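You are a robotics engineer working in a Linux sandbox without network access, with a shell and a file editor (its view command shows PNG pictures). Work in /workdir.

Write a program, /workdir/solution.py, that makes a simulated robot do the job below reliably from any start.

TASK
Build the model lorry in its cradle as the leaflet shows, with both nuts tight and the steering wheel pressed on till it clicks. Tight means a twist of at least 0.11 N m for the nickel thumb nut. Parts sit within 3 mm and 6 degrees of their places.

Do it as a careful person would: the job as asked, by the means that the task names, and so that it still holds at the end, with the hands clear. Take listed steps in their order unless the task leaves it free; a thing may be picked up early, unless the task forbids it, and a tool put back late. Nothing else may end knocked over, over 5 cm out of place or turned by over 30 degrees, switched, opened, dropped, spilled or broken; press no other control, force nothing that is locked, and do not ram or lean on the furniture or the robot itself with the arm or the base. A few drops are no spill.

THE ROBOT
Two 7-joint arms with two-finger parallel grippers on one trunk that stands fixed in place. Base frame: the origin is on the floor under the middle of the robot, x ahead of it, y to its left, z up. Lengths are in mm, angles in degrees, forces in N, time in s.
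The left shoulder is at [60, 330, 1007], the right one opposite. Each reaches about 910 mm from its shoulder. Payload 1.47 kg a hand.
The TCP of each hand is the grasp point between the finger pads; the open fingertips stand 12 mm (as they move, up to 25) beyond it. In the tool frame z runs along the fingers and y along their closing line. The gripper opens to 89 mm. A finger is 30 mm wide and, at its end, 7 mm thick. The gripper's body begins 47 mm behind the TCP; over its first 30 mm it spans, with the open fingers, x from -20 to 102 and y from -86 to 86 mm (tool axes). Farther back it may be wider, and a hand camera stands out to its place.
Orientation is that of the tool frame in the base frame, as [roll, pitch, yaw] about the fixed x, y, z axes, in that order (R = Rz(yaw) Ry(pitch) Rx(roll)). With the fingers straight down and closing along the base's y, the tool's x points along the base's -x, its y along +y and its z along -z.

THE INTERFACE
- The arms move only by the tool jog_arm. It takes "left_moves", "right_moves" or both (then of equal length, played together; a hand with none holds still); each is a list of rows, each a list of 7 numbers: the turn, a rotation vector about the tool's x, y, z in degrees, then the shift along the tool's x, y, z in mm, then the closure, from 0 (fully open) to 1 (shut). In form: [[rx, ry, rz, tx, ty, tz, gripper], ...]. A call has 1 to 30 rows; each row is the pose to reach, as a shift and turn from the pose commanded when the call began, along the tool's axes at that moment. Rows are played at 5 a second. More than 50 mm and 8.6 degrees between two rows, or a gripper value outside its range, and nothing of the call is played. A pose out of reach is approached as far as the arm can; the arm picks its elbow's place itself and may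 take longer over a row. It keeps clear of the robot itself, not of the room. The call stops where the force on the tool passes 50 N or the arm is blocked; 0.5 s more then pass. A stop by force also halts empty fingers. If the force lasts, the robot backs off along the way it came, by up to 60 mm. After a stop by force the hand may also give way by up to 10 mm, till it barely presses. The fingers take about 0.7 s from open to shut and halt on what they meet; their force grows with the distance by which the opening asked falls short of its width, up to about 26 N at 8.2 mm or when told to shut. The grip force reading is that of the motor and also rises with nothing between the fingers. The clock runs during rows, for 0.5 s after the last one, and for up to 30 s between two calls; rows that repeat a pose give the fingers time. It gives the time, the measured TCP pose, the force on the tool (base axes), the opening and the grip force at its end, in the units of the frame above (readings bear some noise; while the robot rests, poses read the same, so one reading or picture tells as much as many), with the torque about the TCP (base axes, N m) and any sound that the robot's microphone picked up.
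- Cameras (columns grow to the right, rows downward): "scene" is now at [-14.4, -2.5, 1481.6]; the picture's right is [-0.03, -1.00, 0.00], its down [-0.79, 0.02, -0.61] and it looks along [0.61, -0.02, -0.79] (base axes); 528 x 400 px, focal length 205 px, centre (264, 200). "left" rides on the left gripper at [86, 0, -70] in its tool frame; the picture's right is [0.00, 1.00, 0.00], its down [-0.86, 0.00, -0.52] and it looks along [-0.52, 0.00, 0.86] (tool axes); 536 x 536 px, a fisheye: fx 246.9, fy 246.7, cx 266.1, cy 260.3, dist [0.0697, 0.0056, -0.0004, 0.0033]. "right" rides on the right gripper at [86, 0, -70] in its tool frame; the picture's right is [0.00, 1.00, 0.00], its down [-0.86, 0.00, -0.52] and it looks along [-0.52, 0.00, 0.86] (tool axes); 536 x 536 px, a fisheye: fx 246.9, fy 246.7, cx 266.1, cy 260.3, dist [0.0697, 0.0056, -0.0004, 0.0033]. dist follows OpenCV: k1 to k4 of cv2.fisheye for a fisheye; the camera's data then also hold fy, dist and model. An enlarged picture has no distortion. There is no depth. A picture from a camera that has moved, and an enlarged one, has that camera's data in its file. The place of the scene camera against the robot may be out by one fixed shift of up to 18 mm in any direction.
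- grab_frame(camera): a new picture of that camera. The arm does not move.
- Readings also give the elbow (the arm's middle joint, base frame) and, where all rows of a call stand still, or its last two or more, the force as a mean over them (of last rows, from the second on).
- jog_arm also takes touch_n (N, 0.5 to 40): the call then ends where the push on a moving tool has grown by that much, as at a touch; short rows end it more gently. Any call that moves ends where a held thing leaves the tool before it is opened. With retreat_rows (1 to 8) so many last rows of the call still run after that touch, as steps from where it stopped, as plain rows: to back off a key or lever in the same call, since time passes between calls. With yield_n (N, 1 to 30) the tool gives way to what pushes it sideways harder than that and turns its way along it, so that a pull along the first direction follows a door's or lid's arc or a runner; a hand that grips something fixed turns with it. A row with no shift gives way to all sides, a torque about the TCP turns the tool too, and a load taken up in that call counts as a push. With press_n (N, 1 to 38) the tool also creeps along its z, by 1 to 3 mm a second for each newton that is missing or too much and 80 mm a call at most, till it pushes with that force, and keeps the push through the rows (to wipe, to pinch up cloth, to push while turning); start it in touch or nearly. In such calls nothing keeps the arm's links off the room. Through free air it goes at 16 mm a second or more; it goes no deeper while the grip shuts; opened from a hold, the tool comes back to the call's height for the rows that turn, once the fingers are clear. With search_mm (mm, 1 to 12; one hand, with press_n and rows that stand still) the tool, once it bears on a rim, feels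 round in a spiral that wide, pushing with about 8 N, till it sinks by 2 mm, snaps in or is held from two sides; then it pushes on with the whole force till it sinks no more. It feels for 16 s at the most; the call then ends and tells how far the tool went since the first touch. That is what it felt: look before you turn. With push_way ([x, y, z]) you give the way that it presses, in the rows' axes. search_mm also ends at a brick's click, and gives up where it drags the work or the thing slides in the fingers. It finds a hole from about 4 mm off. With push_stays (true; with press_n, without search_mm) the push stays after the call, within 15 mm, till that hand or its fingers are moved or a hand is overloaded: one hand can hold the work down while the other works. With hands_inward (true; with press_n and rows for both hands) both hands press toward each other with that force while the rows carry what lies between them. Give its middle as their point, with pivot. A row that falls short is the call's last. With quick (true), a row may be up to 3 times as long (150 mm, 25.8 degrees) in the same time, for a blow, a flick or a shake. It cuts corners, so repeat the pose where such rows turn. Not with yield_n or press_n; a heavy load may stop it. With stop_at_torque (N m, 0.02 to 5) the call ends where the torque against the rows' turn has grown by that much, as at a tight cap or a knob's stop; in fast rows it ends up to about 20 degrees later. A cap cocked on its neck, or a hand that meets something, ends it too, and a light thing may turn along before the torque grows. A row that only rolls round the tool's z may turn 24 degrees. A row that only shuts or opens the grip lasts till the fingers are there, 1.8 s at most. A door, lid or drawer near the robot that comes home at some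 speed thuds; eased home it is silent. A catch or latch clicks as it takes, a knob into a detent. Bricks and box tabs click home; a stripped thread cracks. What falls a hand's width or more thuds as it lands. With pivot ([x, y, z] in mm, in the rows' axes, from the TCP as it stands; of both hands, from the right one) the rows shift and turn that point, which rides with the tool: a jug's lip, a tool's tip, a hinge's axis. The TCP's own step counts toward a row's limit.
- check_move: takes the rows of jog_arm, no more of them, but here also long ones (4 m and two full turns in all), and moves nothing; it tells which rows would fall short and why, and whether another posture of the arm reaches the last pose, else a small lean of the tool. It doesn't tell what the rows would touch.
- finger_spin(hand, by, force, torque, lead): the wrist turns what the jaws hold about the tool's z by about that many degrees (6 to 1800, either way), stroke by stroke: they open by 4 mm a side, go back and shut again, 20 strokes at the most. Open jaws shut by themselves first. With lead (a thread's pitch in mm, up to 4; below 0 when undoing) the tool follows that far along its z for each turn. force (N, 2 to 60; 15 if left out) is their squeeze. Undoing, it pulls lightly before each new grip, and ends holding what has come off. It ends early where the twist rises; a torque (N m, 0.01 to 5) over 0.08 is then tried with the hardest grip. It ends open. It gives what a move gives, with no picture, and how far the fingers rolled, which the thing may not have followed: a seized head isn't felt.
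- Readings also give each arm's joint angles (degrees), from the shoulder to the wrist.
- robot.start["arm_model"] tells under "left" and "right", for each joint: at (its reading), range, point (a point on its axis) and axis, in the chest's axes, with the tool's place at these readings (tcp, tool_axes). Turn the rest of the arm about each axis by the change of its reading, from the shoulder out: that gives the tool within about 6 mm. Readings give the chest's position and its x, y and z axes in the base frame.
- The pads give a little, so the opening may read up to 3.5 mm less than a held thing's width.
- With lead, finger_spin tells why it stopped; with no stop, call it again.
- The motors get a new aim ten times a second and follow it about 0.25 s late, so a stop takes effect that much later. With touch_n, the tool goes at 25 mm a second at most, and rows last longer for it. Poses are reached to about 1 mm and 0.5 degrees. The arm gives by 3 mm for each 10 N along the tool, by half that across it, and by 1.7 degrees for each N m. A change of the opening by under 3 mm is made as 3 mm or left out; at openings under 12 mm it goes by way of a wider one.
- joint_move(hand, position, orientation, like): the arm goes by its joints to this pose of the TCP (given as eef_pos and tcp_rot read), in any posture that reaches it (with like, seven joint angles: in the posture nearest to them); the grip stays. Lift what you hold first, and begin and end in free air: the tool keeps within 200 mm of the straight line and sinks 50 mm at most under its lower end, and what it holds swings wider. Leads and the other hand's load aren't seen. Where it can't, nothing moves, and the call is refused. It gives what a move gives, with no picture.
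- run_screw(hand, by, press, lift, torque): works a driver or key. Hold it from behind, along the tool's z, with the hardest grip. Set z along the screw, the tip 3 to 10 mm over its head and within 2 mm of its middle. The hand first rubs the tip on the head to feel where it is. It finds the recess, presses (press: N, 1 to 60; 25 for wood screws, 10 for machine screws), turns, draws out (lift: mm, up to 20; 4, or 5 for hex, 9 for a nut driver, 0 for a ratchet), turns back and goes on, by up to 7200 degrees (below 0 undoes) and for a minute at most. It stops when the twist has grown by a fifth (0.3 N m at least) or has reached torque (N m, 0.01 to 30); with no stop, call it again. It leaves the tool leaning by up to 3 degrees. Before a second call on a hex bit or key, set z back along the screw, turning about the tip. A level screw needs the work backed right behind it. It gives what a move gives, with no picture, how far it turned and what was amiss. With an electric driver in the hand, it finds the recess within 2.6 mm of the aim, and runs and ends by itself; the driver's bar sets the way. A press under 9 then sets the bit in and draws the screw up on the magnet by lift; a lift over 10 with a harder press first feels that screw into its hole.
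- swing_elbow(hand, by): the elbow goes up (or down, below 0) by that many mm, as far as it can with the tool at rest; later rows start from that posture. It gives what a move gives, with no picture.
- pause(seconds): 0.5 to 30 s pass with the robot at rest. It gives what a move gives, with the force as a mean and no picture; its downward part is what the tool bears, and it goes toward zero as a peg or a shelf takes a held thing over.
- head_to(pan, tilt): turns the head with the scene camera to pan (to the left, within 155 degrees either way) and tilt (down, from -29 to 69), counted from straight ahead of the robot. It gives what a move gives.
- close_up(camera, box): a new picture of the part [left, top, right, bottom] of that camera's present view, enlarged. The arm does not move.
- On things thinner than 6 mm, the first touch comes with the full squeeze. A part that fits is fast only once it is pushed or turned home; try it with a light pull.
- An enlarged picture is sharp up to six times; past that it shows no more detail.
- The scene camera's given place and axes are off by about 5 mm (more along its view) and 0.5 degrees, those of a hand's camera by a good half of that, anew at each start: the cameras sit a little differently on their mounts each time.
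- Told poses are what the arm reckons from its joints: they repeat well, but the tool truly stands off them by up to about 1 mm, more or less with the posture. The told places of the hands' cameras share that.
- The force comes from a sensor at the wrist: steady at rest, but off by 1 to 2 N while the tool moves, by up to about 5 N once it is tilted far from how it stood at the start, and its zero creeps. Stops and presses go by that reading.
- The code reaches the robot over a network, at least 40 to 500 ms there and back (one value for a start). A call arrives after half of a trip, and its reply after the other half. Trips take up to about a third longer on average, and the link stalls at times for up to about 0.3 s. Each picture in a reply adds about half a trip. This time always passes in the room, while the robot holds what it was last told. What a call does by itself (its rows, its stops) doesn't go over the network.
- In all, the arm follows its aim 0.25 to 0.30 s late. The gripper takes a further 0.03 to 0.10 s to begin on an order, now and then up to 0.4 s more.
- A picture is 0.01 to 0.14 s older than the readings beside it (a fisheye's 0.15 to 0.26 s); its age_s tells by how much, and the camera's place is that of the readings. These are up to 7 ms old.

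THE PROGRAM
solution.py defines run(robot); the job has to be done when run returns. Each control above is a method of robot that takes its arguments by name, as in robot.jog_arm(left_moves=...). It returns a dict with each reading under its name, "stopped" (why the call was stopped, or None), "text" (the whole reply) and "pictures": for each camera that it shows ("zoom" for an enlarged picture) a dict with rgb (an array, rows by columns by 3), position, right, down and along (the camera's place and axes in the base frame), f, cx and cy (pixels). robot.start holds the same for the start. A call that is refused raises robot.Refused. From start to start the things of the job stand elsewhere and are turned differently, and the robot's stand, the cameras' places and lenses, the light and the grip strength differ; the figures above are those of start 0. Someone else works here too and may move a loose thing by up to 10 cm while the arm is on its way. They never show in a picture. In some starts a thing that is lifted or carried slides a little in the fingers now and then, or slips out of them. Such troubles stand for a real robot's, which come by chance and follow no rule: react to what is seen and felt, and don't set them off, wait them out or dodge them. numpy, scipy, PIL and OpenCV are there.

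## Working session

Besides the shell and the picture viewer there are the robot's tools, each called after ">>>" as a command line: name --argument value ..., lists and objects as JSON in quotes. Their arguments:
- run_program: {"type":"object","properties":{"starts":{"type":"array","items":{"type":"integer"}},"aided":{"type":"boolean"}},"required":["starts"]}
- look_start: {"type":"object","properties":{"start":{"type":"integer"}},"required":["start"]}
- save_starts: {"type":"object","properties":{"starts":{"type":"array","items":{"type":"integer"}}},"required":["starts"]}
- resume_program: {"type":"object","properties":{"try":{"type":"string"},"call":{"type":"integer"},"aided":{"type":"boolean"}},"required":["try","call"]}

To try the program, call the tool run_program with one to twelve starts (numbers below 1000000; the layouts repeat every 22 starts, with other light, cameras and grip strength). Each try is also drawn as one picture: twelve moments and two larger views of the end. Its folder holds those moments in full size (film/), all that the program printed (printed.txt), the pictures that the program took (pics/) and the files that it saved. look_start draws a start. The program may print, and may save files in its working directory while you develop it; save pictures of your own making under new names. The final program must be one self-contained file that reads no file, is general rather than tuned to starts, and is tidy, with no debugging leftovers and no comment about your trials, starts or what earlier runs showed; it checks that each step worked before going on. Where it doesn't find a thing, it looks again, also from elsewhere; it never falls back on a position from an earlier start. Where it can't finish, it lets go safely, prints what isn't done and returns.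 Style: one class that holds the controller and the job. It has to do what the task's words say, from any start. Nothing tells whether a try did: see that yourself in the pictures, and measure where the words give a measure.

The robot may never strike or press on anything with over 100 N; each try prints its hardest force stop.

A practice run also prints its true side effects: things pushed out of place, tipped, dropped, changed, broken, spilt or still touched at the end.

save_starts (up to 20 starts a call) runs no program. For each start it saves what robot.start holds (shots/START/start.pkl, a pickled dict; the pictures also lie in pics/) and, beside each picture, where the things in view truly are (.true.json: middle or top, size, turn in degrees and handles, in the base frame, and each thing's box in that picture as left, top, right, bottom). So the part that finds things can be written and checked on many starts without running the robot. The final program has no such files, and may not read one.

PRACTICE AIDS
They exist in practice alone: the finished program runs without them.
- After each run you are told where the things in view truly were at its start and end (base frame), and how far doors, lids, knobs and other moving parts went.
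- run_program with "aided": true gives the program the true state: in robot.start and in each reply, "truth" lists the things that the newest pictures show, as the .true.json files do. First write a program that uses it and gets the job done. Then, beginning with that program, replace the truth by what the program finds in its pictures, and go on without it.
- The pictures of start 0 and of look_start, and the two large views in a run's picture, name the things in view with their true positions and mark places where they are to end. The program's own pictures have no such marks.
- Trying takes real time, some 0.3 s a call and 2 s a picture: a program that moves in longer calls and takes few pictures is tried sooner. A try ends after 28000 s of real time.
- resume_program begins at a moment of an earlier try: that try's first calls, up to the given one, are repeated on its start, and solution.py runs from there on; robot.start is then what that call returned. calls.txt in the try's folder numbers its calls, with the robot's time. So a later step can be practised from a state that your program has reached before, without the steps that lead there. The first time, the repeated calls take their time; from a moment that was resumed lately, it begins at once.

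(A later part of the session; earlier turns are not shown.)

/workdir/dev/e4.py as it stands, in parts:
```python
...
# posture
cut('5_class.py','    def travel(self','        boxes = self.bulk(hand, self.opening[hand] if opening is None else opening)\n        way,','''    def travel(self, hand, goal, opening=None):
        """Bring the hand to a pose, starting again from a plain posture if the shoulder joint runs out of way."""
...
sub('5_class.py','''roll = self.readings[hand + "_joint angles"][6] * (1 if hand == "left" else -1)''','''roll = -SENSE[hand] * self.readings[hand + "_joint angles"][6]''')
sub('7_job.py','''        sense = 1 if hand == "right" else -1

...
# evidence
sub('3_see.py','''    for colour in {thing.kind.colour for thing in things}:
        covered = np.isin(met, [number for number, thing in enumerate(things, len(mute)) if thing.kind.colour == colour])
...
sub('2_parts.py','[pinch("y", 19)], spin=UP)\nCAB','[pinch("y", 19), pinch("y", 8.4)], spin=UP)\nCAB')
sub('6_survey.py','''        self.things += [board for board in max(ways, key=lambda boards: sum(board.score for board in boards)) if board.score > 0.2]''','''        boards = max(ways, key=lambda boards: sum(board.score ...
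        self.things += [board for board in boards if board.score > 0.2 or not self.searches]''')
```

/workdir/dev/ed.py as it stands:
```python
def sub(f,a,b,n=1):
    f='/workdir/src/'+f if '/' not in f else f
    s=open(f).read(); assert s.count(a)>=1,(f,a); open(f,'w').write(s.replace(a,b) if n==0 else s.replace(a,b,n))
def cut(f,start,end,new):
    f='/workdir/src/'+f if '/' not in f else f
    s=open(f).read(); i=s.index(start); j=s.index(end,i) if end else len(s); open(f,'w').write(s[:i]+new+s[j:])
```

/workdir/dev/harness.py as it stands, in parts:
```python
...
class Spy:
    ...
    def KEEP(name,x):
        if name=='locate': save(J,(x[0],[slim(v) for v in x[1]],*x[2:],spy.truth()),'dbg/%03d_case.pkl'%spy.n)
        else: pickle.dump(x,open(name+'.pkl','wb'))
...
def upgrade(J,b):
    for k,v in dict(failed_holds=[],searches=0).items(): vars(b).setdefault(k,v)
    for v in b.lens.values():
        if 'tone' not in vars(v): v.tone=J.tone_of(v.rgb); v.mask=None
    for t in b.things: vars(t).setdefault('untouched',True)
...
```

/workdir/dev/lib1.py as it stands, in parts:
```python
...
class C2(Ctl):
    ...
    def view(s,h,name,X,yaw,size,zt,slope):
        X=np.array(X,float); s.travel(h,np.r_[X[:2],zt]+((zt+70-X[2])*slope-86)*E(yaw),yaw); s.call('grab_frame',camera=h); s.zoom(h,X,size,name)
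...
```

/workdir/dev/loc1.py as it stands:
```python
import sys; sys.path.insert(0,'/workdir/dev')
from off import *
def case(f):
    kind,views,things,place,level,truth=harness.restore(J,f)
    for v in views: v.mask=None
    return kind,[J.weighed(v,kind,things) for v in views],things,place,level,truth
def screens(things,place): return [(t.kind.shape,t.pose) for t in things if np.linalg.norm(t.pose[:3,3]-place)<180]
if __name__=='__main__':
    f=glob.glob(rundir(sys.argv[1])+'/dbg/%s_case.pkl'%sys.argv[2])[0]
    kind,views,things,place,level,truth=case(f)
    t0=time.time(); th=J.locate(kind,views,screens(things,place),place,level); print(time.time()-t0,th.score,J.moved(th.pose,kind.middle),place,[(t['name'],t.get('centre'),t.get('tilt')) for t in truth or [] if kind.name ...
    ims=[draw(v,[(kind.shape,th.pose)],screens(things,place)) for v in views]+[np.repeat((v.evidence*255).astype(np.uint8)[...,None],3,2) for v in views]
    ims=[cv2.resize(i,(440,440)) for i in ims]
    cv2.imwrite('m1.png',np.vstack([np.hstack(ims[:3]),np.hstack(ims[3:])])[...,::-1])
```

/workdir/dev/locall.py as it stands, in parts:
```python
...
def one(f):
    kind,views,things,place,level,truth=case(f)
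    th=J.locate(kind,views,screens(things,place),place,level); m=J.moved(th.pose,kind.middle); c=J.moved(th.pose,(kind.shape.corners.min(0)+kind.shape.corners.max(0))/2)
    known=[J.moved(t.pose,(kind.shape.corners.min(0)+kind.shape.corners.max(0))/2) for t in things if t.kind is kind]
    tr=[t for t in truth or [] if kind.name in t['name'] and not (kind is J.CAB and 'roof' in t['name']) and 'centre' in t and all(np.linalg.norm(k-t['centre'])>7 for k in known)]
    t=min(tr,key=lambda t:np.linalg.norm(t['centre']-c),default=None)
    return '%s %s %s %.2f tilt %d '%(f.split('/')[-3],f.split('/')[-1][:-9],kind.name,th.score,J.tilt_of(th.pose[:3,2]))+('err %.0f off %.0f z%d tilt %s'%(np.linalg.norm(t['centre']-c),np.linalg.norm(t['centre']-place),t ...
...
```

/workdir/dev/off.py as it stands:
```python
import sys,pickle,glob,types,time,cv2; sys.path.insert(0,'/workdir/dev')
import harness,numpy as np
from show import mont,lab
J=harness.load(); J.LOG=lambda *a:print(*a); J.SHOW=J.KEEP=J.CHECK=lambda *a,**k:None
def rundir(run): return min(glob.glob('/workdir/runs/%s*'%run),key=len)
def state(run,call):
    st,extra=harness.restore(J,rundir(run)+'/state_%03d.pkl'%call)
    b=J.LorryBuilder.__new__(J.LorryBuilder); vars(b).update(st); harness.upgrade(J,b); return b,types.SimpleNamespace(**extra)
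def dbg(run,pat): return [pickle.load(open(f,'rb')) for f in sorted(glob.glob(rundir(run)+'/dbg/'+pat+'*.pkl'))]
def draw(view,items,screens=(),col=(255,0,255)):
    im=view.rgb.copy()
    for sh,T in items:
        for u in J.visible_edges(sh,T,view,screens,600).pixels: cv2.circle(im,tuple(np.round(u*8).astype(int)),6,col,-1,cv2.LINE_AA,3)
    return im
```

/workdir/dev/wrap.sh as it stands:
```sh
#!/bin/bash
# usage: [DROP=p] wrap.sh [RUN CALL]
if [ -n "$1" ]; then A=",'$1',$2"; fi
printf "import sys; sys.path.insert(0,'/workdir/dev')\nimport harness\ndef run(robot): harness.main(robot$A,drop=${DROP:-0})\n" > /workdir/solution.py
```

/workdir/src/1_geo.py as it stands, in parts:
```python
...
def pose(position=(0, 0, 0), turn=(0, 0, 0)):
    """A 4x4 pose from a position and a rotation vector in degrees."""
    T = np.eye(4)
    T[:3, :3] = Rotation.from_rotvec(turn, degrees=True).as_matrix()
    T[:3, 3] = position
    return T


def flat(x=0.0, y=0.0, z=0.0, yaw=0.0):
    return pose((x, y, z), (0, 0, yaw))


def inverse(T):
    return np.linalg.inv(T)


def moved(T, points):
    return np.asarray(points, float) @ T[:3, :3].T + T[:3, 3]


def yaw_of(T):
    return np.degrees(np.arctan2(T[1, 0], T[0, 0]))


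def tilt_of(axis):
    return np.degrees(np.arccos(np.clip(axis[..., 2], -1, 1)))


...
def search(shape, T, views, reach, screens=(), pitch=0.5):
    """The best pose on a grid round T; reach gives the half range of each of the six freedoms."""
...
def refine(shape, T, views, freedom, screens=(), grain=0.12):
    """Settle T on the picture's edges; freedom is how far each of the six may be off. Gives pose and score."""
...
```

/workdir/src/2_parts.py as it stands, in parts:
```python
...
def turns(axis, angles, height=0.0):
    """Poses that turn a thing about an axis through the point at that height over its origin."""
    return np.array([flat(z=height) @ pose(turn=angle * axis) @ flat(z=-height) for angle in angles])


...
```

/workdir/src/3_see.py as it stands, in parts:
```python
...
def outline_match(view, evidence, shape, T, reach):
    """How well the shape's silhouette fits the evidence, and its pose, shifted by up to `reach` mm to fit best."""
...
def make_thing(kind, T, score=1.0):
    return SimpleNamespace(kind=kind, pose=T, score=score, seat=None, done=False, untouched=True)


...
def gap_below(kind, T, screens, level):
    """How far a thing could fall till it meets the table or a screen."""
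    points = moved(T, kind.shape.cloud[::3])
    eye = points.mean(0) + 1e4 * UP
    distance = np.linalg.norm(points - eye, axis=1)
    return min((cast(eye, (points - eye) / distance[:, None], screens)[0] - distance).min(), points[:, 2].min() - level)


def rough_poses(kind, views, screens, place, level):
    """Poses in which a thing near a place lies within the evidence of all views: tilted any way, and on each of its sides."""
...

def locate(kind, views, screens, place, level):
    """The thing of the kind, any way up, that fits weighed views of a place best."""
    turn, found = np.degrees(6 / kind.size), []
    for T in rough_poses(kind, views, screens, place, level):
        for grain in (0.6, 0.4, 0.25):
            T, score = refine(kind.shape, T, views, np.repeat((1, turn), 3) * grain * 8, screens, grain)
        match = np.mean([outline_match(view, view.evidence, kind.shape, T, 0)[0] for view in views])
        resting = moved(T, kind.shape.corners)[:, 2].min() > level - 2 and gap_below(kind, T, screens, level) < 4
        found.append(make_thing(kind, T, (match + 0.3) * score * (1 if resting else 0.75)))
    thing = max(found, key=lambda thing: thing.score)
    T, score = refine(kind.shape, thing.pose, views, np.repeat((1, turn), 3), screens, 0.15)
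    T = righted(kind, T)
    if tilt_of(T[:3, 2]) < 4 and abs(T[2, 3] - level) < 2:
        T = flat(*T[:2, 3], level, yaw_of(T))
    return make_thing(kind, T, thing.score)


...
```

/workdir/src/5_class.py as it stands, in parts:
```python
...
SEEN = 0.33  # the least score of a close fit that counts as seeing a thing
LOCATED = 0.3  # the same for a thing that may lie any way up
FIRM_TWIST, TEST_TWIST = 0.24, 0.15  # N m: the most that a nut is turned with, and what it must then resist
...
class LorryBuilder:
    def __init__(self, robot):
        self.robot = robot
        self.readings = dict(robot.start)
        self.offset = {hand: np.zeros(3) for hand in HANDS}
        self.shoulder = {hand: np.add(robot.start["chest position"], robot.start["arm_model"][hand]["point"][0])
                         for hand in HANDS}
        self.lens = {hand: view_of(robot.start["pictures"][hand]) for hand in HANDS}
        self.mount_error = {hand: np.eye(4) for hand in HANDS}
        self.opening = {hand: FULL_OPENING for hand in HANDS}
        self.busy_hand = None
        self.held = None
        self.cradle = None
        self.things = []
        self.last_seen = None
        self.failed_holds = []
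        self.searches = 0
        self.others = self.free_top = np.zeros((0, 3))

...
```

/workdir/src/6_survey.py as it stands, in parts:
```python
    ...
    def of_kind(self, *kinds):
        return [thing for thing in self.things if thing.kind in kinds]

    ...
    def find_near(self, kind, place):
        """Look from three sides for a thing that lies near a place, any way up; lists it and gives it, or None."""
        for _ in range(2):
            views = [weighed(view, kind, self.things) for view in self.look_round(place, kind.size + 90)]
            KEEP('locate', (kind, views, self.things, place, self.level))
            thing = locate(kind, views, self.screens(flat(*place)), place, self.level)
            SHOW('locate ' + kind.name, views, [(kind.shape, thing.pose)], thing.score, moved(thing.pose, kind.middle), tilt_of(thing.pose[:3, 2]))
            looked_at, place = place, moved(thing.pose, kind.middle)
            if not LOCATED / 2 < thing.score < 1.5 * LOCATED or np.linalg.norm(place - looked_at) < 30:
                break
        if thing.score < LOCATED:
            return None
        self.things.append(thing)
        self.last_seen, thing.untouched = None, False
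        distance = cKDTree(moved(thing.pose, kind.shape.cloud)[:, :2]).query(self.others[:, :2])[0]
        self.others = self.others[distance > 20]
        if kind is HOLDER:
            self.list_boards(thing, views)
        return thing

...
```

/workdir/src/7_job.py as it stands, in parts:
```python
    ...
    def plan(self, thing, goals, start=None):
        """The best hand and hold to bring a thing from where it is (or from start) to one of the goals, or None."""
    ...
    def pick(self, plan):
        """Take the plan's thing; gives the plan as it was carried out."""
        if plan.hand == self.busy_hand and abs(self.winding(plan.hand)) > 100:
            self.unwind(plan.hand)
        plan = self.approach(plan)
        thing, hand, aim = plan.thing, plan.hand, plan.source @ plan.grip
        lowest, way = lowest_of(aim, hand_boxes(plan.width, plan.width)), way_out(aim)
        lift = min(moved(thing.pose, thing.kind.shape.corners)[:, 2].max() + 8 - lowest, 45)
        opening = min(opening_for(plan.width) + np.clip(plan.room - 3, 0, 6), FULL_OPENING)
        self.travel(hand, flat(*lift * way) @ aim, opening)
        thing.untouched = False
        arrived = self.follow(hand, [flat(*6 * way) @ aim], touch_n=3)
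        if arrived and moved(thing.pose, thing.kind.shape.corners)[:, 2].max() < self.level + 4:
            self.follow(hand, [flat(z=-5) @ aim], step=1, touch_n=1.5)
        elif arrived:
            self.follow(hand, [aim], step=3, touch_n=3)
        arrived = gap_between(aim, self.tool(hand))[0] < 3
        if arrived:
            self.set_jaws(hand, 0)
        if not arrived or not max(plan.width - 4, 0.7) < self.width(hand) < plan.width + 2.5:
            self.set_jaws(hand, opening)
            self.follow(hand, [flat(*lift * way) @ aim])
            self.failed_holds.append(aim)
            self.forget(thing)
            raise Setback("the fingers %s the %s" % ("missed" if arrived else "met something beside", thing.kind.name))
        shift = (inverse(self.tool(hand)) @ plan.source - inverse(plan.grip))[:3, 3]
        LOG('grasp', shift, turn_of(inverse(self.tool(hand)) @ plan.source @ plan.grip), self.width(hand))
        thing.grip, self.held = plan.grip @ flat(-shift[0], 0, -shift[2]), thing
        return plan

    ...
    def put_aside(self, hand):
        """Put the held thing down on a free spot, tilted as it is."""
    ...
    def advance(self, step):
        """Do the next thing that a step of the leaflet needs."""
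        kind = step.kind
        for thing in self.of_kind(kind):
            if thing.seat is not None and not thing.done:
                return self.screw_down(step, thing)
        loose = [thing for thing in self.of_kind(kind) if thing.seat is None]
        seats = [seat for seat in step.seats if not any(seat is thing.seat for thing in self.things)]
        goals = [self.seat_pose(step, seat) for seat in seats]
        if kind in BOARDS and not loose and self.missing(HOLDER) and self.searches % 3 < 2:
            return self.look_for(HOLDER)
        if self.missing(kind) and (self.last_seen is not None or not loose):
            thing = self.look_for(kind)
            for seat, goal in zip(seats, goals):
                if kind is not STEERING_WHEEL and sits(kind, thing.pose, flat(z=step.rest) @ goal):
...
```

```bash
cd /workdir/dev && cat > e5.py <<'EOF'
from ed import *
cut('3_see.py','def locate(kind','    T, score = refine(kind.shape, thing.pose, views, np.repeat((1, turn), 3), screens, 0.15)','''def depth_in(kind, T, screens, level):
    """How deep a thing's corners would be in the table or in a screen."""
    corners = moved(T, kind.shape.corners)
    depths = [-(moved(inverse(frame), corners) @ faces[:, :3].T + faces[:, 3]).max(1).min()
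              for shape, frame in screens for faces in shape.planes]
    return max([level - corners[:, 2].min(), *depths])


def locate(kind, views, screens, place, level, guesses=()):
    """The thing of the kind, any way up, that fits weighed views of a place best."""
    def tried(T):
        for grain in (0.6, 0.4, 0.25):
            T, score = refine(kind.shape, T, views, np.repeat((1, turn), 3) * grain * 8, screens, grain)
        match = np.mean([outline_match(view, view.evidence, kind.shape, T, 0)[0] for view in views])
        resting = depth_in(kind, T, screens, level) < 2.5 and gap_below(kind, T, screens, level) < 4
        return make_thing(kind, T, (match + 0.3) * score * (1 if resting else 0.75))

    turn = np.degrees(6 / kind.size)
    poses = [search(kind.shape, T, views, (12, 12, 0, 0, 0, 3), screens, 0.8)[0] for T in guesses
             if np.linalg.norm((moved(T, kind.middle) - place)[:2]) < kind.size / 2 + 30]
    thing = max(map(tried, poses + rough_poses(kind, views, screens, place, level)), key=lambda thing: thing.score)
    flipped = [tried(thing.pose @ turns(axis, [180], kind.middle[2])[0]) for axis in np.eye(3)]
    thing = max(thing, *flipped, key=lambda thing: thing.score)
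''')
sub('6_survey.py','self.screens(flat(*place)), place, self.level)','self.screens(flat(*place)), place, self.level, self.likely_poses)')
sub('6_survey.py',"KEEP('locate', (kind, views, self.things, place, self.level))","KEEP('locate', (kind, views, self.things, place, (self.level, self.likely_poses)))")
sub('5_class.py','        self.last_seen = None\n','        self.last_seen = None\n        self.likely_poses = []\n')
sub('7_job.py','        thing.untouched = False\n        arrived','        thing.untouched, self.likely_poses = False, [thing.pose, *plan.goals]\n        arrived')
sub('7_job.py','''        kind = step.kind
        for thing in self.of_kind(kind):
            if thing.seat''','''        kind = step.kind
        if self.held is not None:
            return self.put_aside(self.busy_hand)
        for thing in self.of_kind(kind):
            if thing.seat''')
sub('/workdir/dev/harness.py','dict(failed_holds=[],searches=0)','dict(failed_holds=[],searches=0,likely_poses=[])')
sub('/workdir/dev/loc1.py','''    for v in views: v.mask=None
''','''    for v in views: v.mask=None
    global GUESS
    if isinstance(level,tuple): level,GUESS[:]=level
    else: GUESS[:]=[t.pose@J.flat(0,y,4) for t in things if t.kind is J.HOLDER and kind in J.BOARDS for _,y in J.BOARDS_IN_HOLDER]
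''')
sub('/workdir/dev/loc1.py','def case(f):','GUESS=[]\ndef case(f):')
sub('/workdir/dev/loc1.py','place,level); print','place,level,GUESS); print')
sub('/workdir/dev/locall.py','place,level); m=','place,level,GUESS); m=')
EOF
python3 e5.py && cd .. && ls runs/*/dbg/*_case.pkl | wc -l && time OMP_NUM_THREADS=1 OPENBLAS_NUM_THREADS=1 python3 dev/locall.py 045_ | cut -c5- 
```

```text
119
start1 160 chassis 0.72 tilt 0 err 5 off 30 z49 tilt 0
start1 480 radiator 0.21 tilt 61 err 225 off 200 z17 tilt 0
start1 489 radiator 0.15 tilt 23 err 261 off 224 z17 tilt 0
start1 500 radiator 0.11 tilt 64 err 233 off 186 z17 tilt 0
start1 509 radiator 0.13 tilt 78 err 239 off 190 z17 tilt 0
start1 518 radiator 0.95 tilt 0 err 3 off 4 z17 tilt 0
start10 110 wheel set 0.77 tilt 0 err 2 off 9 z19 tilt 2
start10 179 chassis 0.73 tilt 179 err 27 off 30 z49 tilt 0
start10 223 nut 0.69 tilt 0 at [ 351. -456.  745.]
start10 267 nut 0.08 tilt 69 at [ 621. -693.  744.]
start10 276 nut 0.07 tilt 67 at [ 614. -692.  761.]
start10 285 nut 0.07 tilt 53 at [ 622. -696.  748.]
start10 294 nut 0.66 tilt 0 at [ 398. -700.  745.]
start10 324 nut 0.07 tilt 64 at [ 615. -692.  758.]
start10 333 nut 0.08 tilt 54 at [ 617. -704.  753.]
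start10 342 nut 0.12 tilt 87 at [ 622. -669.  753.]
start10 351 nut 0.63 tilt 86 at [ 393. -697.  749.]
start10 655 steering wheel 0.83 tilt 178 err 1 off 6 z4 tilt 180
start10 668 steering wheel 0.82 tilt 179 err 1 off 6 z4 tilt 180
start10 681 steering wheel 0.85 tilt 179 err 1 off 6 z4 tilt 180
start10 694 steering wheel 0.85 tilt 179 err 1 off 6 z4 tilt 180
start10 707 steering wheel 0.84 tilt 179 err 1 off 6 z4 tilt 180
start10 720 steering wheel 0.87 tilt 179 err 1 off 6 z4 tilt 180
start10 733 steering wheel 0.84 tilt 178 err 1 off 6 z4 tilt 180
start10 746 steering wheel 0.85 tilt 178 err 1 off 6 z4 tilt 180
start10 759 steering wheel 0.86 tilt 178 err 1 off 6 z4 tilt 180
start10 772 steering wheel 0.83 tilt 179 err 1 off 6 z4 tilt 180
start4 112 wheel set 0.55 tilt 9 err 2 off 6 z25 tilt 9
start4 200 load bed 0.75 tilt 6 err 4 off 8 z15 tilt 6
start4 222 load bed 0.77 tilt 3 err 4 off 7 z15 tilt 4
start4 247 load bed 0.74 tilt 0 err 3 off 7 z14 tilt 2
start4 309 nut 0.21 tilt 86 err 240 off 265 z65 tilt 90
start4 318 nut 0.10 tilt 74 err 209 off 212 z65 tilt 90
start4 327 nut 0.41 tilt 85 err 1 off 48 z65 tilt 90
start4 336 nut 0.41 tilt 74 err 2 off 38 z65 tilt 90
start4 348 nut 0.07 tilt 10 err 230 off 223 z65 tilt 90
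start4 357 nut 0.00 tilt 0 err 113 off 97 z65 tilt 90
start4 369 nut 0.06 tilt 54 err 360 off 408 z65 tilt 90
start4 378 nut 0.07 tilt 42 err 320 off 372 z65 tilt 90
start4 387 nut 0.11 tilt 34 err 363 off 382 z65 tilt 90
start4 399 nut 0.24 tilt 74 err 96 off 163 z65 tilt 90
start4 412 nut 0.09 tilt 89 err 227 off 255 z65 tilt 90
start4 421 nut 0.12 tilt 86 err 198 off 235 z65 tilt 90
start4 430 nut 0.23 tilt 89 err 172 off 156 z65 tilt 90
start4 443 nut 0.17 tilt 88 err 235 off 256 z65 tilt 90
start4 452 nut 0.17 tilt 87 err 235 off 235 z65 tilt 90
start4 461 nut 0.09 tilt 87 err 195 off 237 z65 tilt 90
start4 470 nut 0.16 tilt 80 err 167 off 158 z65 tilt 90
start4 483 nut 0.20 tilt 88 err 240 off 256 z65 tilt 90
start4 492 nut 0.10 tilt 50 err 202 off 236 z65 tilt 90
start4 501 nut 0.21 tilt 48 err 148 off 156 z65 tilt 90
start4 514 nut 0.07 tilt 65 err 226 off 256 z65 tilt 90
start4 523 nut 0.12 tilt 81 err 191 off 236 z65 tilt 90
start4 532 nut 0.23 tilt 88 err 170 off 158 z65 tilt 90
start4 545 nut 0.07 tilt 78 err 255 off 257 z65 tilt 90
start4 554 nut 0.08 tilt 51 err 201 off 236 z65 tilt 90
start4 563 nut 0.16 tilt 81 err 169 off 158 z65 tilt 90
start4 576 nut 0.21 tilt 87 err 240 off 256 z65 tilt 90
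start4 585 nut 0.10 tilt 50 err 202 off 236 z65 tilt 90
start4 594 nut 0.21 tilt 48 err 149 off 157 z65 tilt 90
start4 607 nut 0.08 tilt 79 err 229 off 255 z65 tilt 90
start4 616 nut 0.09 tilt 82 err 192 off 234 z65 tilt 90
start4 625 nut 0.21 tilt 45 err 176 off 157 z65 tilt 90
start4 638 nut 0.17 tilt 88 err 235 off 256 z65 tilt 90
start4 647 nut 0.10 tilt 70 err 210 off 235 z65 tilt 90
start4 656 nut 0.14 tilt 49 err 141 off 156 z65 tilt 90
start4 669 nut 0.21 tilt 87 err 240 off 255 z65 tilt 90
start4 678 nut 0.10 tilt 75 err 207 off 235 z65 tilt 90
start4 687 nut 0.20 tilt 48 err 159 off 157 z65 tilt 90
start4 700 nut 0.08 tilt 78 err 230 off 256 z65 tilt 90
start4 709 nut 0.11 tilt 81 err 194 off 235 z65 tilt 90
start4 718 nut 0.23 tilt 41 err 173 off 158 z65 tilt 90
start4 731 nut 0.07 tilt 79 err 255 off 256 z65 tilt 90
start4 740 nut 0.08 tilt 70 err 210 off 237 z65 tilt 90
start4 749 nut 0.16 tilt 57 err 103 off 158 z65 tilt 90
start4 762 nut 0.21 tilt 87 err 240 off 256 z65 tilt 90
start4 771 nut 0.09 tilt 75 err 209 off 236 z65 tilt 90
start4 780 nut 0.17 tilt 85 err 86 off 157 z65 tilt 90
start4 793 nut 0.08 tilt 51 err 222 off 254 z65 tilt 90
start4 802 nut 0.07 tilt 74 err 210 off 233 z65 tilt 90
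start4 811 nut 0.21 tilt 44 err 103 off 156 z65 tilt 90
start6 095 wheel set 0.67 tilt 0 err 1 off 8 z19 tilt 39
start6 130 wheel set 0.69 tilt 80 err 1 off 12 z19 tilt 116
start6 204 wheel set 0.70 tilt 0 err 1 off 8 z19 tilt 0
start6 231 wheel set 0.63 tilt 8 err 1 off 5 z25 tilt 17
start6 277 chassis 0.73 tilt 0 err 4 off 92 z28 tilt 1
start6 488 end board 0.26 tilt 10 err 212 off 211 z18 tilt 0
start6 497 end board 0.20 tilt 89 err 192 off 211 z18 tilt 0
start6 510 end board 0.69 tilt 0 err 1 off 12 z18 tilt 0
start6 558 side board 0.13 tilt 51 err 236 off 250 z82 tilt 17
start6 569 side board 0.13 tilt 49 err 225 off 219 z82 tilt 17
start6 580 side board 0.12 tilt 58 err 235 off 226 z82 tilt 17
start6 589 side board 0.63 tilt 17 err 1 off 63 z82 tilt 17
start6 636 side board 0.18 tilt 9 err 218 off 184 z18 tilt 6
start6 645 side board 0.15 tilt 72 err 251 off 250 z18 tilt 6
start6 654 side board 0.40 tilt 4 err 1 off 2 z18 tilt 6
start6 663 side board 0.13 tilt 75 err 232 off 138 z18 tilt 6
start6 675 side board 0.16 tilt 61 err 242 off 238 z18 tilt 6
start6 690 side board 0.22 tilt 86 err 198 off 172 z18 tilt 6
start6 702 side board 0.14 tilt 85 err 292 off 324 z18 tilt 6
start6 711 side board 0.13 tilt 84 err 283 off 292 z18 tilt 6
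start6 720 side board 0.09 tilt 85 err 286 off 365 z18 tilt 6
start6 729 side board 0.52 tilt 5 err 1 off 25 z18 tilt 6
start6 743 side board 0.22 tilt 4 err 254 off 307 z18 tilt 6
start6 755 side board 0.15 tilt 63 err 467 off 463 z18 tilt 6
start6 764 side board 0.11 tilt 89 err 466 off 459 z18 tilt 6
start6 773 side board 0.24 tilt 18 err 227 off 286 z18 tilt 6
start6 788 side board 0.17 tilt 41 err 252 off 183 z18 tilt 6
start6 797 side board 0.57 tilt 5 err 1 off 2 z18 tilt 6
start6 806 side board 0.39 tilt 0 err 1 off 120 z18 tilt 6
start6 855 seat 0.86 tilt 0 err 1 off 3 z13 tilt 0
start6 926 radiator 0.26 tilt 39 err 263 off 217 z21 tilt 0
start6 935 radiator 0.12 tilt 79 err 277 off 236 z21 tilt 0
start6 944 radiator 0.76 tilt 0 err 3 off 8 z21 tilt 0
real	5m38.827s
user	10m44.811s
sys	0m5.406s
```

```bash
cd /workdir/dev && sed -i 's/^LOCATED = 0.3 /LOCATED = 0.34 /' ../src/5_class.py && cat > t3.py <<'EOF'
from loc1 import *
f=glob.glob(rundir('045_start10')+'/dbg/179_case.pkl')[0]
kind,views,things,place,level,truth=case(f); sc=screens(things,place)
mt=J.make_thing
def m(kind,T,s=1): print(round(s,2),J.moved(T,kind.middle),round(J.tilt_of(T[:3,2])),round(J.yaw_of(T)),round(J.depth_in(kind,T,sc,level),1),round(J.gap_below(kind,T,sc,level),1)); return mt(kind,T,s)
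J.make_thing=m
J.locate(kind,views,sc,place,level)
print([(t.kind.name,t.pose[:3,3],round(J.yaw_of(t.pose))) for t in things[:12]])
EOF
python3 t3.py | tail -6
```

```text
0.12 [ 420.65 -315.06  776.34] 101 90 -2.3 -17.8
0.71 [ 432.98 -303.83  777.15] 0 90 -13.8 -0.3
0.61 [ 432.97 -303.85  777.21] 0 -90 -12.8 -0.4
0.72 [ 432.99 -303.85  777.08] 180 -90 1.8 -10.4
0.73 [ 433.02 -303.87  777.01] 180 90 1.7 -10.4
[('cradle', array([ 432.07, -304.22,  739.53]), 90), ('nut', array([ 323.99, -567.23,  739.81]), 0), ('bonnet', array([ 467.53, -144.26,  739.81]), 57), ('nut', array([ 571.37, -316.51,  739.81]), 0), ('roof', array([ 537.84, -257.7 ,  739.81]), 89), ('load bed', array([ 296.02, -658.75,  739.81]), 166), ('radiator', array([522.47, -72.54, 739.81]), 37), ('seat', array([424.69, -40.21, 739.81]), -94), ('cab', array([ 562.52, -379.73,  739.81]), 2), ('steering wheel', array([250.83, -98.  , 739.81]), 0), ('wheel set', array([ 432.76, -235.54,  749.53]), 90), ('wheel set', array([ 432.58, -372.16,  749.53]), 91)]
```

```bash
cd /workdir/dev && python3 - <<'EOF'
from ed import *
cut('3_see.py','def depth_in(','def locate(','''def depth_in(kind, T, screens, level):
    """How deep a thing would be in the table or in a screen."""
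    points = moved(T, kind.shape.cloud)
    depths = [-(moved(inverse(frame), points[::3]) @ faces[:, :3].T + faces[:, 3]).max(1).min()
              for shape, frame in screens for faces in shape.planes]
    return max([level - points[:, 2].min(), *depths])


''')
sub('3_see.py','level) < 2.5 and gap','level) < 3 and gap')
EOF
python3 t3.py | tail -5 | head -4; cd ..;  OMP_NUM_THREADS=1 OPENBLAS_NUM_THREADS=1 python3 dev/locall.py 'start4/dbg/(112|200|327)|start6/dbg/(130|231|277|589|654|855|944)|start1/dbg/160' | cut -c5-; dev/wrap.sh
```

```text
0.55 [ 432.99 -303.84  777.08] 180 90 4.9 -10.4
0.54 [ 432.99 -303.85  777.08] 180 -90 4.9 -10.4
0.61 [ 432.97 -303.85  777.2 ] 0 -90 0.4 -0.4
0.71 [ 433.01 -303.83  777.21] 0 90 0.4 -0.3
start1 160 chassis 0.72 tilt 0 err 5 off 30 z49 tilt 0
start4 112 wheel set 0.55 tilt 9 err 2 off 6 z25 tilt 9
start4 200 load bed 0.75 tilt 6 err 4 off 8 z15 tilt 6
start4 327 nut 0.41 tilt 85 err 1 off 48 z65 tilt 90
start6 130 wheel set 0.69 tilt 80 err 1 off 12 z19 tilt 116
start6 231 wheel set 0.63 tilt 8 err 1 off 5 z25 tilt 17
start6 277 chassis 0.73 tilt 0 err 4 off 92 z28 tilt 1
start6 589 side board 0.63 tilt 17 err 1 off 63 z82 tilt 17
start6 654 side board 0.40 tilt 4 err 1 off 2 z18 tilt 6
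start6 855 seat 0.86 tilt 0 err 1 off 3 z13 tilt 0
start6 944 radiator 0.76 tilt 0 err 3 off 8 z21 tilt 0
```

>>> run_program --starts '[2,4,7,8,10,11,13]' --aided true

```text
start 2: the program ran to its end; ended at 1031 s after 401 calls; force stops 0; side effects: none; picture: runs/047_start2/film.png
truly, at the start (base frame, mm): wheel set middle [294.0, -47.0, 759.0], turned 19.0 degrees; wheel set middle [381.0, 11.0, 759.0], turned 98.0 degrees; wheel set middle [542.0, -229.0, 759.0], turned -173.0 degrees; lorry chassis middle [292.0, -315.0, 767.0], turned -123.0 degrees; brass radiator middle [347.0, -138.0, 757.0], turned 110.0 degrees; teal bonnet middle [405.0, -148.0, 755.0], turned 70.0 degrees; red seat middle [720.0, -87.0, 753.0], turned -109.0 degrees; cream cab middle [523.0, -91.0, 769.0], turned -20.0 degrees; teal cab roof middle [453.0, -59.0, 747.0], turned 8.0 degrees; load bed middle [328.0, -656.0, 753.0], turned 19.0 degrees; side board middle [447.0, -569.0, 758.0], turned -93.0 degrees; side board middle [483.0, -571.0, 758.0], turned -93.0 degrees; end board middle [519.0, -572.0, 758.0], turned -93.0 degrees; end board middle [555.0, -574.0, 758.0], turned -93.0 degrees; steering wheel middle [362.0, -72.0, 744.0], turned 131.0 degrees; nickel thumb nut middle [299.0, -441.0, 745.0], turned 120.0 degrees
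truly, at the end (base frame, mm): wheel set middle [534.0, -371.0, 759.0], turned -90.0 degrees; wheel set middle [432.0, -236.0, 769.0], turned 90.0 degrees; wheel set middle [432.0, -331.0, 769.0], turned -91.0 degrees; lorry chassis middle [318.0, -866.0, 756.0], turned 130.0 degrees; brass radiator middle [347.0, -138.0, 757.0], turned 110.0 degrees; teal bonnet middle [405.0, -148.0, 755.0], turned 70.0 degrees; red seat middle [720.0, -87.0, 753.0], turned -109.0 degrees; cream cab middle [523.0, -91.0, 769.0], turned -20.0 degrees; teal cab roof middle [453.0, -59.0, 747.0], turned 8.0 degrees; load bed middle [328.0, -656.0, 753.0], turned 19.0 degrees; side board middle [447.0, -569.0, 758.0], turned -93.0 degrees; side board middle [483.0, -571.0, 758.0], turned -93.0 degrees; end board middle [519.0, -572.0, 758.0], turned -93.0 degrees; end board middle [555.0, -574.0, 758.0], turned -93.0 degrees; steering wheel middle [362.0, -72.0, 744.0], turned 131.0 degrees; nickel thumb nut middle [299.0, -441.0, 745.0], turned 120.0 degrees
Setback: the chassis slipped out of the fingers.
Setback: the fingers met something beside the chassis.
Setback: the fingers met something beside the chassis.
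Setback: the fingers met something beside the chassis.
Setback: the fingers met something beside the chassis.
Setback: the fingers met something beside the chassis.
Setback: the fingers met something beside the chassis.
Setback: the fingers met something beside the chassis.
Setback: the fingers met something beside the chassis.
Giving up: too many setbacks.
Not done: 1 x chassis, 1 x load bed, 2 x nut, 2 x end board, 2 x side board, 1 x seat, 1 x bonnet, 1 x radiator, 1 x steering wheel, 1 x cab, 1 x roof.

start 4: the program ran to its end; ended at 1440 s after 534 calls; force stops 0; side effects: none; picture: runs/047_start4/film.png
truly, at the start (base frame, mm): wheel set middle [339.0, -76.0, 759.0], turned 7.0 degrees; wheel set middle [261.0, -131.0, 759.0], turned -99.0 degrees; wheel set middle [265.0, -198.0, 759.0], turned -84.0 degrees; lorry chassis middle [279.0, -350.0, 767.0], turned -72.0 degrees; brass radiator middle [422.0, -24.0, 757.0], turned -73.0 degrees; teal bonnet middle [430.0, -181.0, 755.0], turned 175.0 degrees; red seat middle [553.0, -304.0, 753.0], turned -4.0 degrees; cream cab middle [446.0, -79.0, 769.0], turned 109.0 degrees; teal cab roof middle [523.0, -187.0, 747.0], turned 53.0 degrees; load bed middle [326.0, -585.0, 753.0], turned -105.0 degrees; side board middle [422.0, -578.0, 758.0], turned -90.0 degrees; side board middle [458.0, -578.0, 758.0], turned -90.0 degrees; end board middle [494.0, -577.0, 758.0], turned -90.0 degrees; end board middle [530.0, -577.0, 758.0], turned -90.0 degrees; steering wheel middle [280.0, -56.0, 744.0], turned -153.0 degrees; nickel thumb nut middle [435.0, -708.0, 745.0], turned -137.0 degrees
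truly, at the end (base frame, mm): wheel set middle [433.0, -382.0, 769.0], turned -90.0 degrees; wheel set middle [432.0, -288.0, 769.0], turned -90.0 degrees; wheel set middle [432.0, -425.0, 769.0], turned -90.0 degrees; lorry chassis middle [432.0, -356.0, 789.0], turned -89.0 degrees; brass radiator middle [422.0, -24.0, 757.0], turned -73.0 degrees; teal bonnet middle [430.0, -181.0, 755.0], turned 175.0 degrees; red seat middle [553.0, -304.0, 753.0], turned -4.0 degrees; cream cab middle [446.0, -79.0, 769.0], turned 109.0 degrees; teal cab roof middle [523.0, -187.0, 747.0], turned 53.0 degrees; load bed middle [433.0, -405.0, 798.0], turned 91.0 degrees; side board middle [420.0, -578.0, 758.0], turned -90.0 degrees; side board middle [456.0, -577.0, 758.0], turned -90.0 degrees; end board middle [411.0, -476.0, 747.0], turned 75.0 degrees; end board middle [433.0, -352.0, 809.0], turned -179.0 degrees; steering wheel middle [280.0, -56.0, 744.0], turned -153.0 degrees; nickel thumb nut middle [433.0, -430.0, 800.0], turned -92.0 degrees
Setback: the end board slipped out of the fingers.
Setback: the end board slipped out of the fingers.
Setback: no hold suits the end board.
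Setback: no hold suits the end board.
Setback: no hold suits the end board.
Setback: no hold suits the end board.
Setback: no hold suits the end board.
Setback: no hold suits the end board.
Setback: no hold suits the end board.
Setback: no hold suits the end board.
Setback: no hold suits the end board.
Setback: no hold suits the end board.
Setback: no hold suits the end board.
Setback: no hold suits the end board.
Giving up: too many setbacks.
Not done: 1 x end board, 2 x side board, 1 x seat, 1 x bonnet, 1 x radiator, 1 x steering wheel, 1 x cab, 1 x roof.

start 7: the program ran to its end; ended at 2128 s after 1010 calls; force stops 0; side effects: none; picture: runs/047_start7/film.png
truly, at the start (base frame, mm): wheel set middle [353.0, 255.0, 759.0], turned 128.0 degrees; wheel set middle [306.0, 188.0, 759.0], turned -129.0 degrees; wheel set middle [491.0, 334.0, 759.0], turned -63.0 degrees; lorry chassis middle [518.0, 41.0, 767.0], turned -46.0 degrees; brass radiator middle [495.0, 127.0, 757.0], turned -135.0 degrees; teal bonnet middle [455.0, 189.0, 755.0], turned -41.0 degrees; red seat middle [395.0, 165.0, 753.0], turned -96.0 degrees; cream cab middle [623.0, 307.0, 769.0], turned -172.0 degrees; teal cab roof middle [769.0, 189.0, 747.0], turned -52.0 degrees; load bed middle [698.0, -134.0, 753.0], turned -8.0 degrees; side board middle [789.0, -1.0, 758.0], turned -44.0 degrees; side board middle [814.0, 25.0, 758.0], turned -44.0 degrees; end board middle [839.0, 51.0, 758.0], turned -44.0 degrees; end board middle [863.0, 77.0, 758.0], turned -44.0 degrees; steering wheel middle [528.0, 222.0, 744.0], turned -168.0 degrees; nickel thumb nut middle [529.0, -57.0, 745.0], turned 92.0 degrees
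truly, at the end (base frame, mm): wheel set middle [647.0, 106.0, 769.0], turned 135.0 degrees; wheel set middle [677.0, 76.0, 769.0], turned -45.0 degrees; wheel set middle [580.0, 173.0, 769.0], turned -45.0 degrees; lorry chassis middle [629.0, 125.0, 789.0], turned -45.0 degrees; brass radiator middle [562.0, 191.0, 802.0], turned -45.0 degrees; teal bonnet middle [580.0, 174.0, 800.0], turned -45.0 degrees; red seat middle [615.0, 138.0, 798.0], turned -44.0 degrees; cream cab middle [607.0, 146.0, 808.0], turned -45.0 degrees; teal cab roof middle [607.0, 145.0, 838.0], turned 135.0 degrees; load bed middle [664.0, 91.0, 798.0], turned -45.0 degrees; side board middle [682.0, 110.0, 809.0], turned -45.0 degrees; side board middle [645.0, 73.0, 809.0], turned -45.0 degrees; end board middle [627.0, 129.0, 809.0], turned 45.0 degrees; end board middle [700.0, 55.0, 809.0], turned 45.0 degrees; steering wheel middle [602.0, 152.0, 812.0], turned 11.0 degrees; nickel thumb nut middle [645.0, 109.0, 800.0], turned 140.0 degrees
Setback: the nut is not where it was.
Setback: the nut slipped out of the fingers.
Setback: the nut is not where it was.
Setback: the nut is not where it was.
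Setback: the nut is not where it was.
Setback: the nut is not where it was.
Setback: the nut is not where it was.
Setback: the bonnet slipped out of the fingers.
Setback: the cab slipped out of the fingers.
The lorry is built.

start 8: the program ran to its end; ended at 1756 s after 1139 calls; force stops 0; side effects: none; picture: runs/047_start8/film.png
truly, at the start (base frame, mm): wheel set middle [326.0, 271.0, 759.0], turned -119.0 degrees; wheel set middle [771.0, 276.0, 759.0], turned 124.0 degrees; wheel set middle [601.0, 199.0, 759.0], turned 95.0 degrees; lorry chassis middle [330.0, -21.0, 767.0], turned -102.0 degrees; brass radiator middle [373.0, 144.0, 757.0], turned 4.0 degrees; teal bonnet middle [469.0, 209.0, 755.0], turned 16.0 degrees; red seat middle [602.0, 109.0, 753.0], turned -87.0 degrees; cream cab middle [620.0, -10.0, 769.0], turned 71.0 degrees; teal cab roof middle [479.0, 290.0, 747.0], turned 162.0 degrees; load bed middle [354.0, -246.0, 753.0], turned -164.0 degrees; side board middle [482.0, -187.0, 758.0], turned -91.0 degrees; side board middle [518.0, -188.0, 758.0], turned -91.0 degrees; end board middle [554.0, -189.0, 758.0], turned -91.0 degrees; end board middle [590.0, -190.0, 758.0], turned -91.0 degrees; steering wheel middle [312.0, 177.0, 744.0], turned 77.0 degrees; nickel thumb nut middle [482.0, -95.0, 745.0], turned 57.0 degrees
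truly, at the end (base frame, mm): wheel set middle [483.0, 113.0, 769.0], turned 90.0 degrees; wheel set middle [483.0, 19.0, 769.0], turned 90.0 degrees; wheel set middle [483.0, -24.0, 769.0], turned 90.0 degrees; lorry chassis middle [484.0, 45.0, 789.0], turned -90.0 degrees; brass radiator middle [483.0, 140.0, 802.0], turned -90.0 degrees; teal bonnet middle [483.0, 115.0, 800.0], turned -90.0 degrees; red seat middle [483.0, 64.0, 798.0], turned -90.0 degrees; cream cab middle [484.0, 74.0, 808.0], turned -89.0 degrees; teal cab roof middle [484.0, 74.0, 838.0], turned 91.0 degrees; load bed middle [484.0, -3.0, 798.0], turned -89.0 degrees; side board middle [458.0, -3.0, 809.0], turned -89.0 degrees; side board middle [509.0, -2.0, 809.0], turned -89.0 degrees; end board middle [482.0, 48.0, 809.0], turned -179.0 degrees; end board middle [485.0, -55.0, 809.0], turned -179.0 degrees; steering wheel middle [484.0, 83.0, 812.0], turned 97.0 degrees; nickel thumb nut middle [484.0, -29.0, 800.0], turned 45.0 degrees
Setback: the wheel set slipped out of the fingers.
Setback: the end board slipped out of the fingers.
Setback: the side board slipped out of the fingers.
Setback: the steering wheel is not home.
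Setback: the steering wheel is not home.
Setback: the steering wheel is not home.
The lorry is built.

start 10: the program ran to its end; ended at 1048 s after 560 calls; force stops 0; side effects: none; picture: runs/047_start10/film.png
truly, at the start (base frame, mm): wheel set middle [310.0, -19.0, 759.0], turned -130.0 degrees; wheel set middle [322.0, -94.0, 759.0], turned -85.0 degrees; wheel set middle [302.0, -236.0, 759.0], turned -90.0 degrees; lorry chassis middle [287.0, -381.0, 767.0], turned -109.0 degrees; brass radiator middle [522.0, -74.0, 757.0], turned -143.0 degrees; teal bonnet middle [467.0, -145.0, 755.0], turned 57.0 degrees; red seat middle [424.0, -41.0, 753.0], turned 87.0 degrees; cream cab middle [562.0, -380.0, 769.0], turned -178.0 degrees; teal cab roof middle [537.0, -258.0, 747.0], turned 89.0 degrees; load bed middle [296.0, -659.0, 753.0], turned 166.0 degrees; side board middle [445.0, -576.0, 758.0], turned -78.0 degrees; side board middle [480.0, -568.0, 758.0], turned -78.0 degrees; end board middle [515.0, -561.0, 758.0], turned -78.0 degrees; end board middle [551.0, -554.0, 758.0], turned -78.0 degrees; steering wheel middle [250.0, -98.0, 744.0], turned -47.0 degrees; nickel thumb nut middle [571.0, -317.0, 745.0], turned -18.0 degrees
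truly, at the end (base frame, mm): wheel set middle [433.0, -332.0, 769.0], turned -90.0 degrees; wheel set middle [433.0, -238.0, 769.0], turned -90.0 degrees; wheel set middle [432.0, -375.0, 769.0], turned -90.0 degrees; lorry chassis middle [433.0, -306.0, 789.0], turned -90.0 degrees; brass radiator middle [433.0, -211.0, 802.0], turned -90.0 degrees; teal bonnet middle [433.0, -236.0, 800.0], turned -90.0 degrees; red seat middle [433.0, -286.0, 798.0], turned -90.0 degrees; cream cab middle [433.0, -276.0, 808.0], turned 90.0 degrees; teal cab roof middle [434.0, -276.0, 838.0], turned 90.0 degrees; load bed middle [432.0, -354.0, 798.0], turned 89.0 degrees; side board middle [406.0, -353.0, 809.0], turned -91.0 degrees; side board middle [458.0, -354.0, 809.0], turned -91.0 degrees; end board middle [432.0, -405.0, 809.0], turned -1.0 degrees; end board middle [433.0, -301.0, 809.0], turned 179.0 degrees; steering wheel middle [433.0, -268.0, 812.0], turned -48.0 degrees; nickel thumb nut middle [432.0, -380.0, 800.0], turned 133.0 degrees
The lorry is built.

start 11: the program ran to its end; ended at 1035 s after 547 calls; force stops 0; side effects: none; picture: runs/047_start11/film.png
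truly, at the start (base frame, mm): wheel set middle [464.0, -105.0, 759.0], turned 47.0 degrees; wheel set middle [416.0, -258.0, 759.0], turned -102.0 degrees; wheel set middle [334.0, -481.0, 759.0], turned -167.0 degrees; lorry chassis middle [402.0, -405.0, 767.0], turned -90.0 degrees; brass radiator middle [656.0, -123.0, 757.0], turned -107.0 degrees; teal bonnet middle [662.0, -185.0, 755.0], turned 149.0 degrees; red seat middle [451.0, -497.0, 753.0], turned -173.0 degrees; cream cab middle [562.0, -186.0, 769.0], turned 45.0 degrees; teal cab roof middle [363.0, -165.0, 747.0], turned -107.0 degrees; load bed middle [407.0, -598.0, 753.0], turned 15.0 degrees; side board middle [537.0, -692.0, 758.0], turned -79.0 degrees; side board middle [573.0, -686.0, 758.0], turned -79.0 degrees; end board middle [608.0, -679.0, 758.0], turned -79.0 degrees; end board middle [643.0, -672.0, 758.0], turned -79.0 degrees; steering wheel middle [619.0, -470.0, 744.0], turned 16.0 degrees; nickel thumb nut middle [615.0, -517.0, 745.0], turned 136.0 degrees
truly, at the end (base frame, mm): wheel set middle [533.0, -337.0, 769.0], turned 90.0 degrees; wheel set middle [533.0, -431.0, 769.0], turned -90.0 degrees; wheel set middle [533.0, -474.0, 769.0], turned -90.0 degrees; lorry chassis middle [534.0, -404.0, 789.0], turned -90.0 degrees; brass radiator middle [534.0, -309.0, 802.0], turned 90.0 degrees; teal bonnet middle [533.0, -334.0, 800.0], turned -90.0 degrees; red seat middle [534.0, -385.0, 798.0], turned -90.0 degrees; cream cab middle [534.0, -374.0, 808.0], turned 90.0 degrees; teal cab roof middle [535.0, -375.0, 838.0], turned -90.0 degrees; load bed middle [534.0, -452.0, 798.0], turned 91.0 degrees; side board middle [560.0, -452.0, 809.0], turned -89.0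 degrees; side board middle [508.0, -452.0, 809.0], turned 91.0 degrees; end board middle [534.0, -400.0, 809.0], turned -179.0 degrees; end board middle [535.0, -504.0, 809.0], turned 1.0 degrees; steering wheel middle [534.0, -366.0, 812.0], turned -102.0 degrees; nickel thumb nut middle [534.0, -426.0, 800.0], turned 35.0 degrees
The lorry is built.

start 13: the program ran to its end; ended at 1181 s after 601 calls; force stops 0; side effects: none; picture: runs/047_start13/film.png
truly, at the start (base frame, mm): wheel set middle [488.0, -102.0, 759.0], turned 1.0 degrees; wheel set middle [272.0, -120.0, 759.0], turned -88.0 degrees; wheel set middle [529.0, -337.0, 759.0], turned -165.0 degrees; lorry chassis middle [288.0, -378.0, 767.0], turned 68.0 degrees; brass radiator middle [430.0, -187.0, 757.0], turned -33.0 degrees; teal bonnet middle [363.0, -88.0, 755.0], turned -106.0 degrees; red seat middle [488.0, -191.0, 753.0], turned -30.0 degrees; cream cab middle [622.0, -71.0, 769.0], turned -8.0 degrees; teal cab roof middle [305.0, -198.0, 747.0], turned 41.0 degrees; load bed middle [343.0, -564.0, 753.0], turned 77.0 degrees; side board middle [434.0, -574.0, 758.0], turned -93.0 degrees; side board middle [470.0, -576.0, 758.0], turned -93.0 degrees; end board middle [506.0, -579.0, 758.0], turned -93.0 degrees; end board middle [542.0, -581.0, 758.0], turned -93.0 degrees; steering wheel middle [553.0, -212.0, 744.0], turned -7.0 degrees; nickel thumb nut middle [597.0, -589.0, 745.0], turned -18.0 degrees
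truly, at the end (base frame, mm): wheel set middle [433.0, -425.0, 769.0], turned -90.0 degrees; wheel set middle [433.0, -382.0, 769.0], turned -90.0 degrees; wheel set middle [433.0, -288.0, 769.0], turned -90.0 degrees; lorry chassis middle [434.0, -356.0, 789.0], turned -90.0 degrees; brass radiator middle [433.0, -261.0, 802.0], turned -90.0 degrees; teal bonnet middle [434.0, -287.0, 800.0], turned 90.0 degrees; red seat middle [434.0, -338.0, 798.0], turned -90.0 degrees; cream cab middle [434.0, -326.0, 808.0], turned -90.0 degrees; teal cab roof middle [434.0, -326.0, 838.0], turned 91.0 degrees; load bed middle [434.0, -404.0, 798.0], turned 91.0 degrees; side board middle [408.0, -404.0, 809.0], turned -89.0 degrees; side board middle [460.0, -403.0, 809.0], turned -89.0 degrees; end board middle [433.0, -352.0, 809.0], turned 1.0 degrees; end board middle [435.0, -456.0, 809.0], turned -179.0 degrees; steering wheel middle [434.0, -318.0, 812.0], turned 113.0 degrees; nickel thumb nut middle [434.0, -430.0, 800.0], turned 122.0 degrees
Setback: the steering wheel is not home.
The lorry is built.
```

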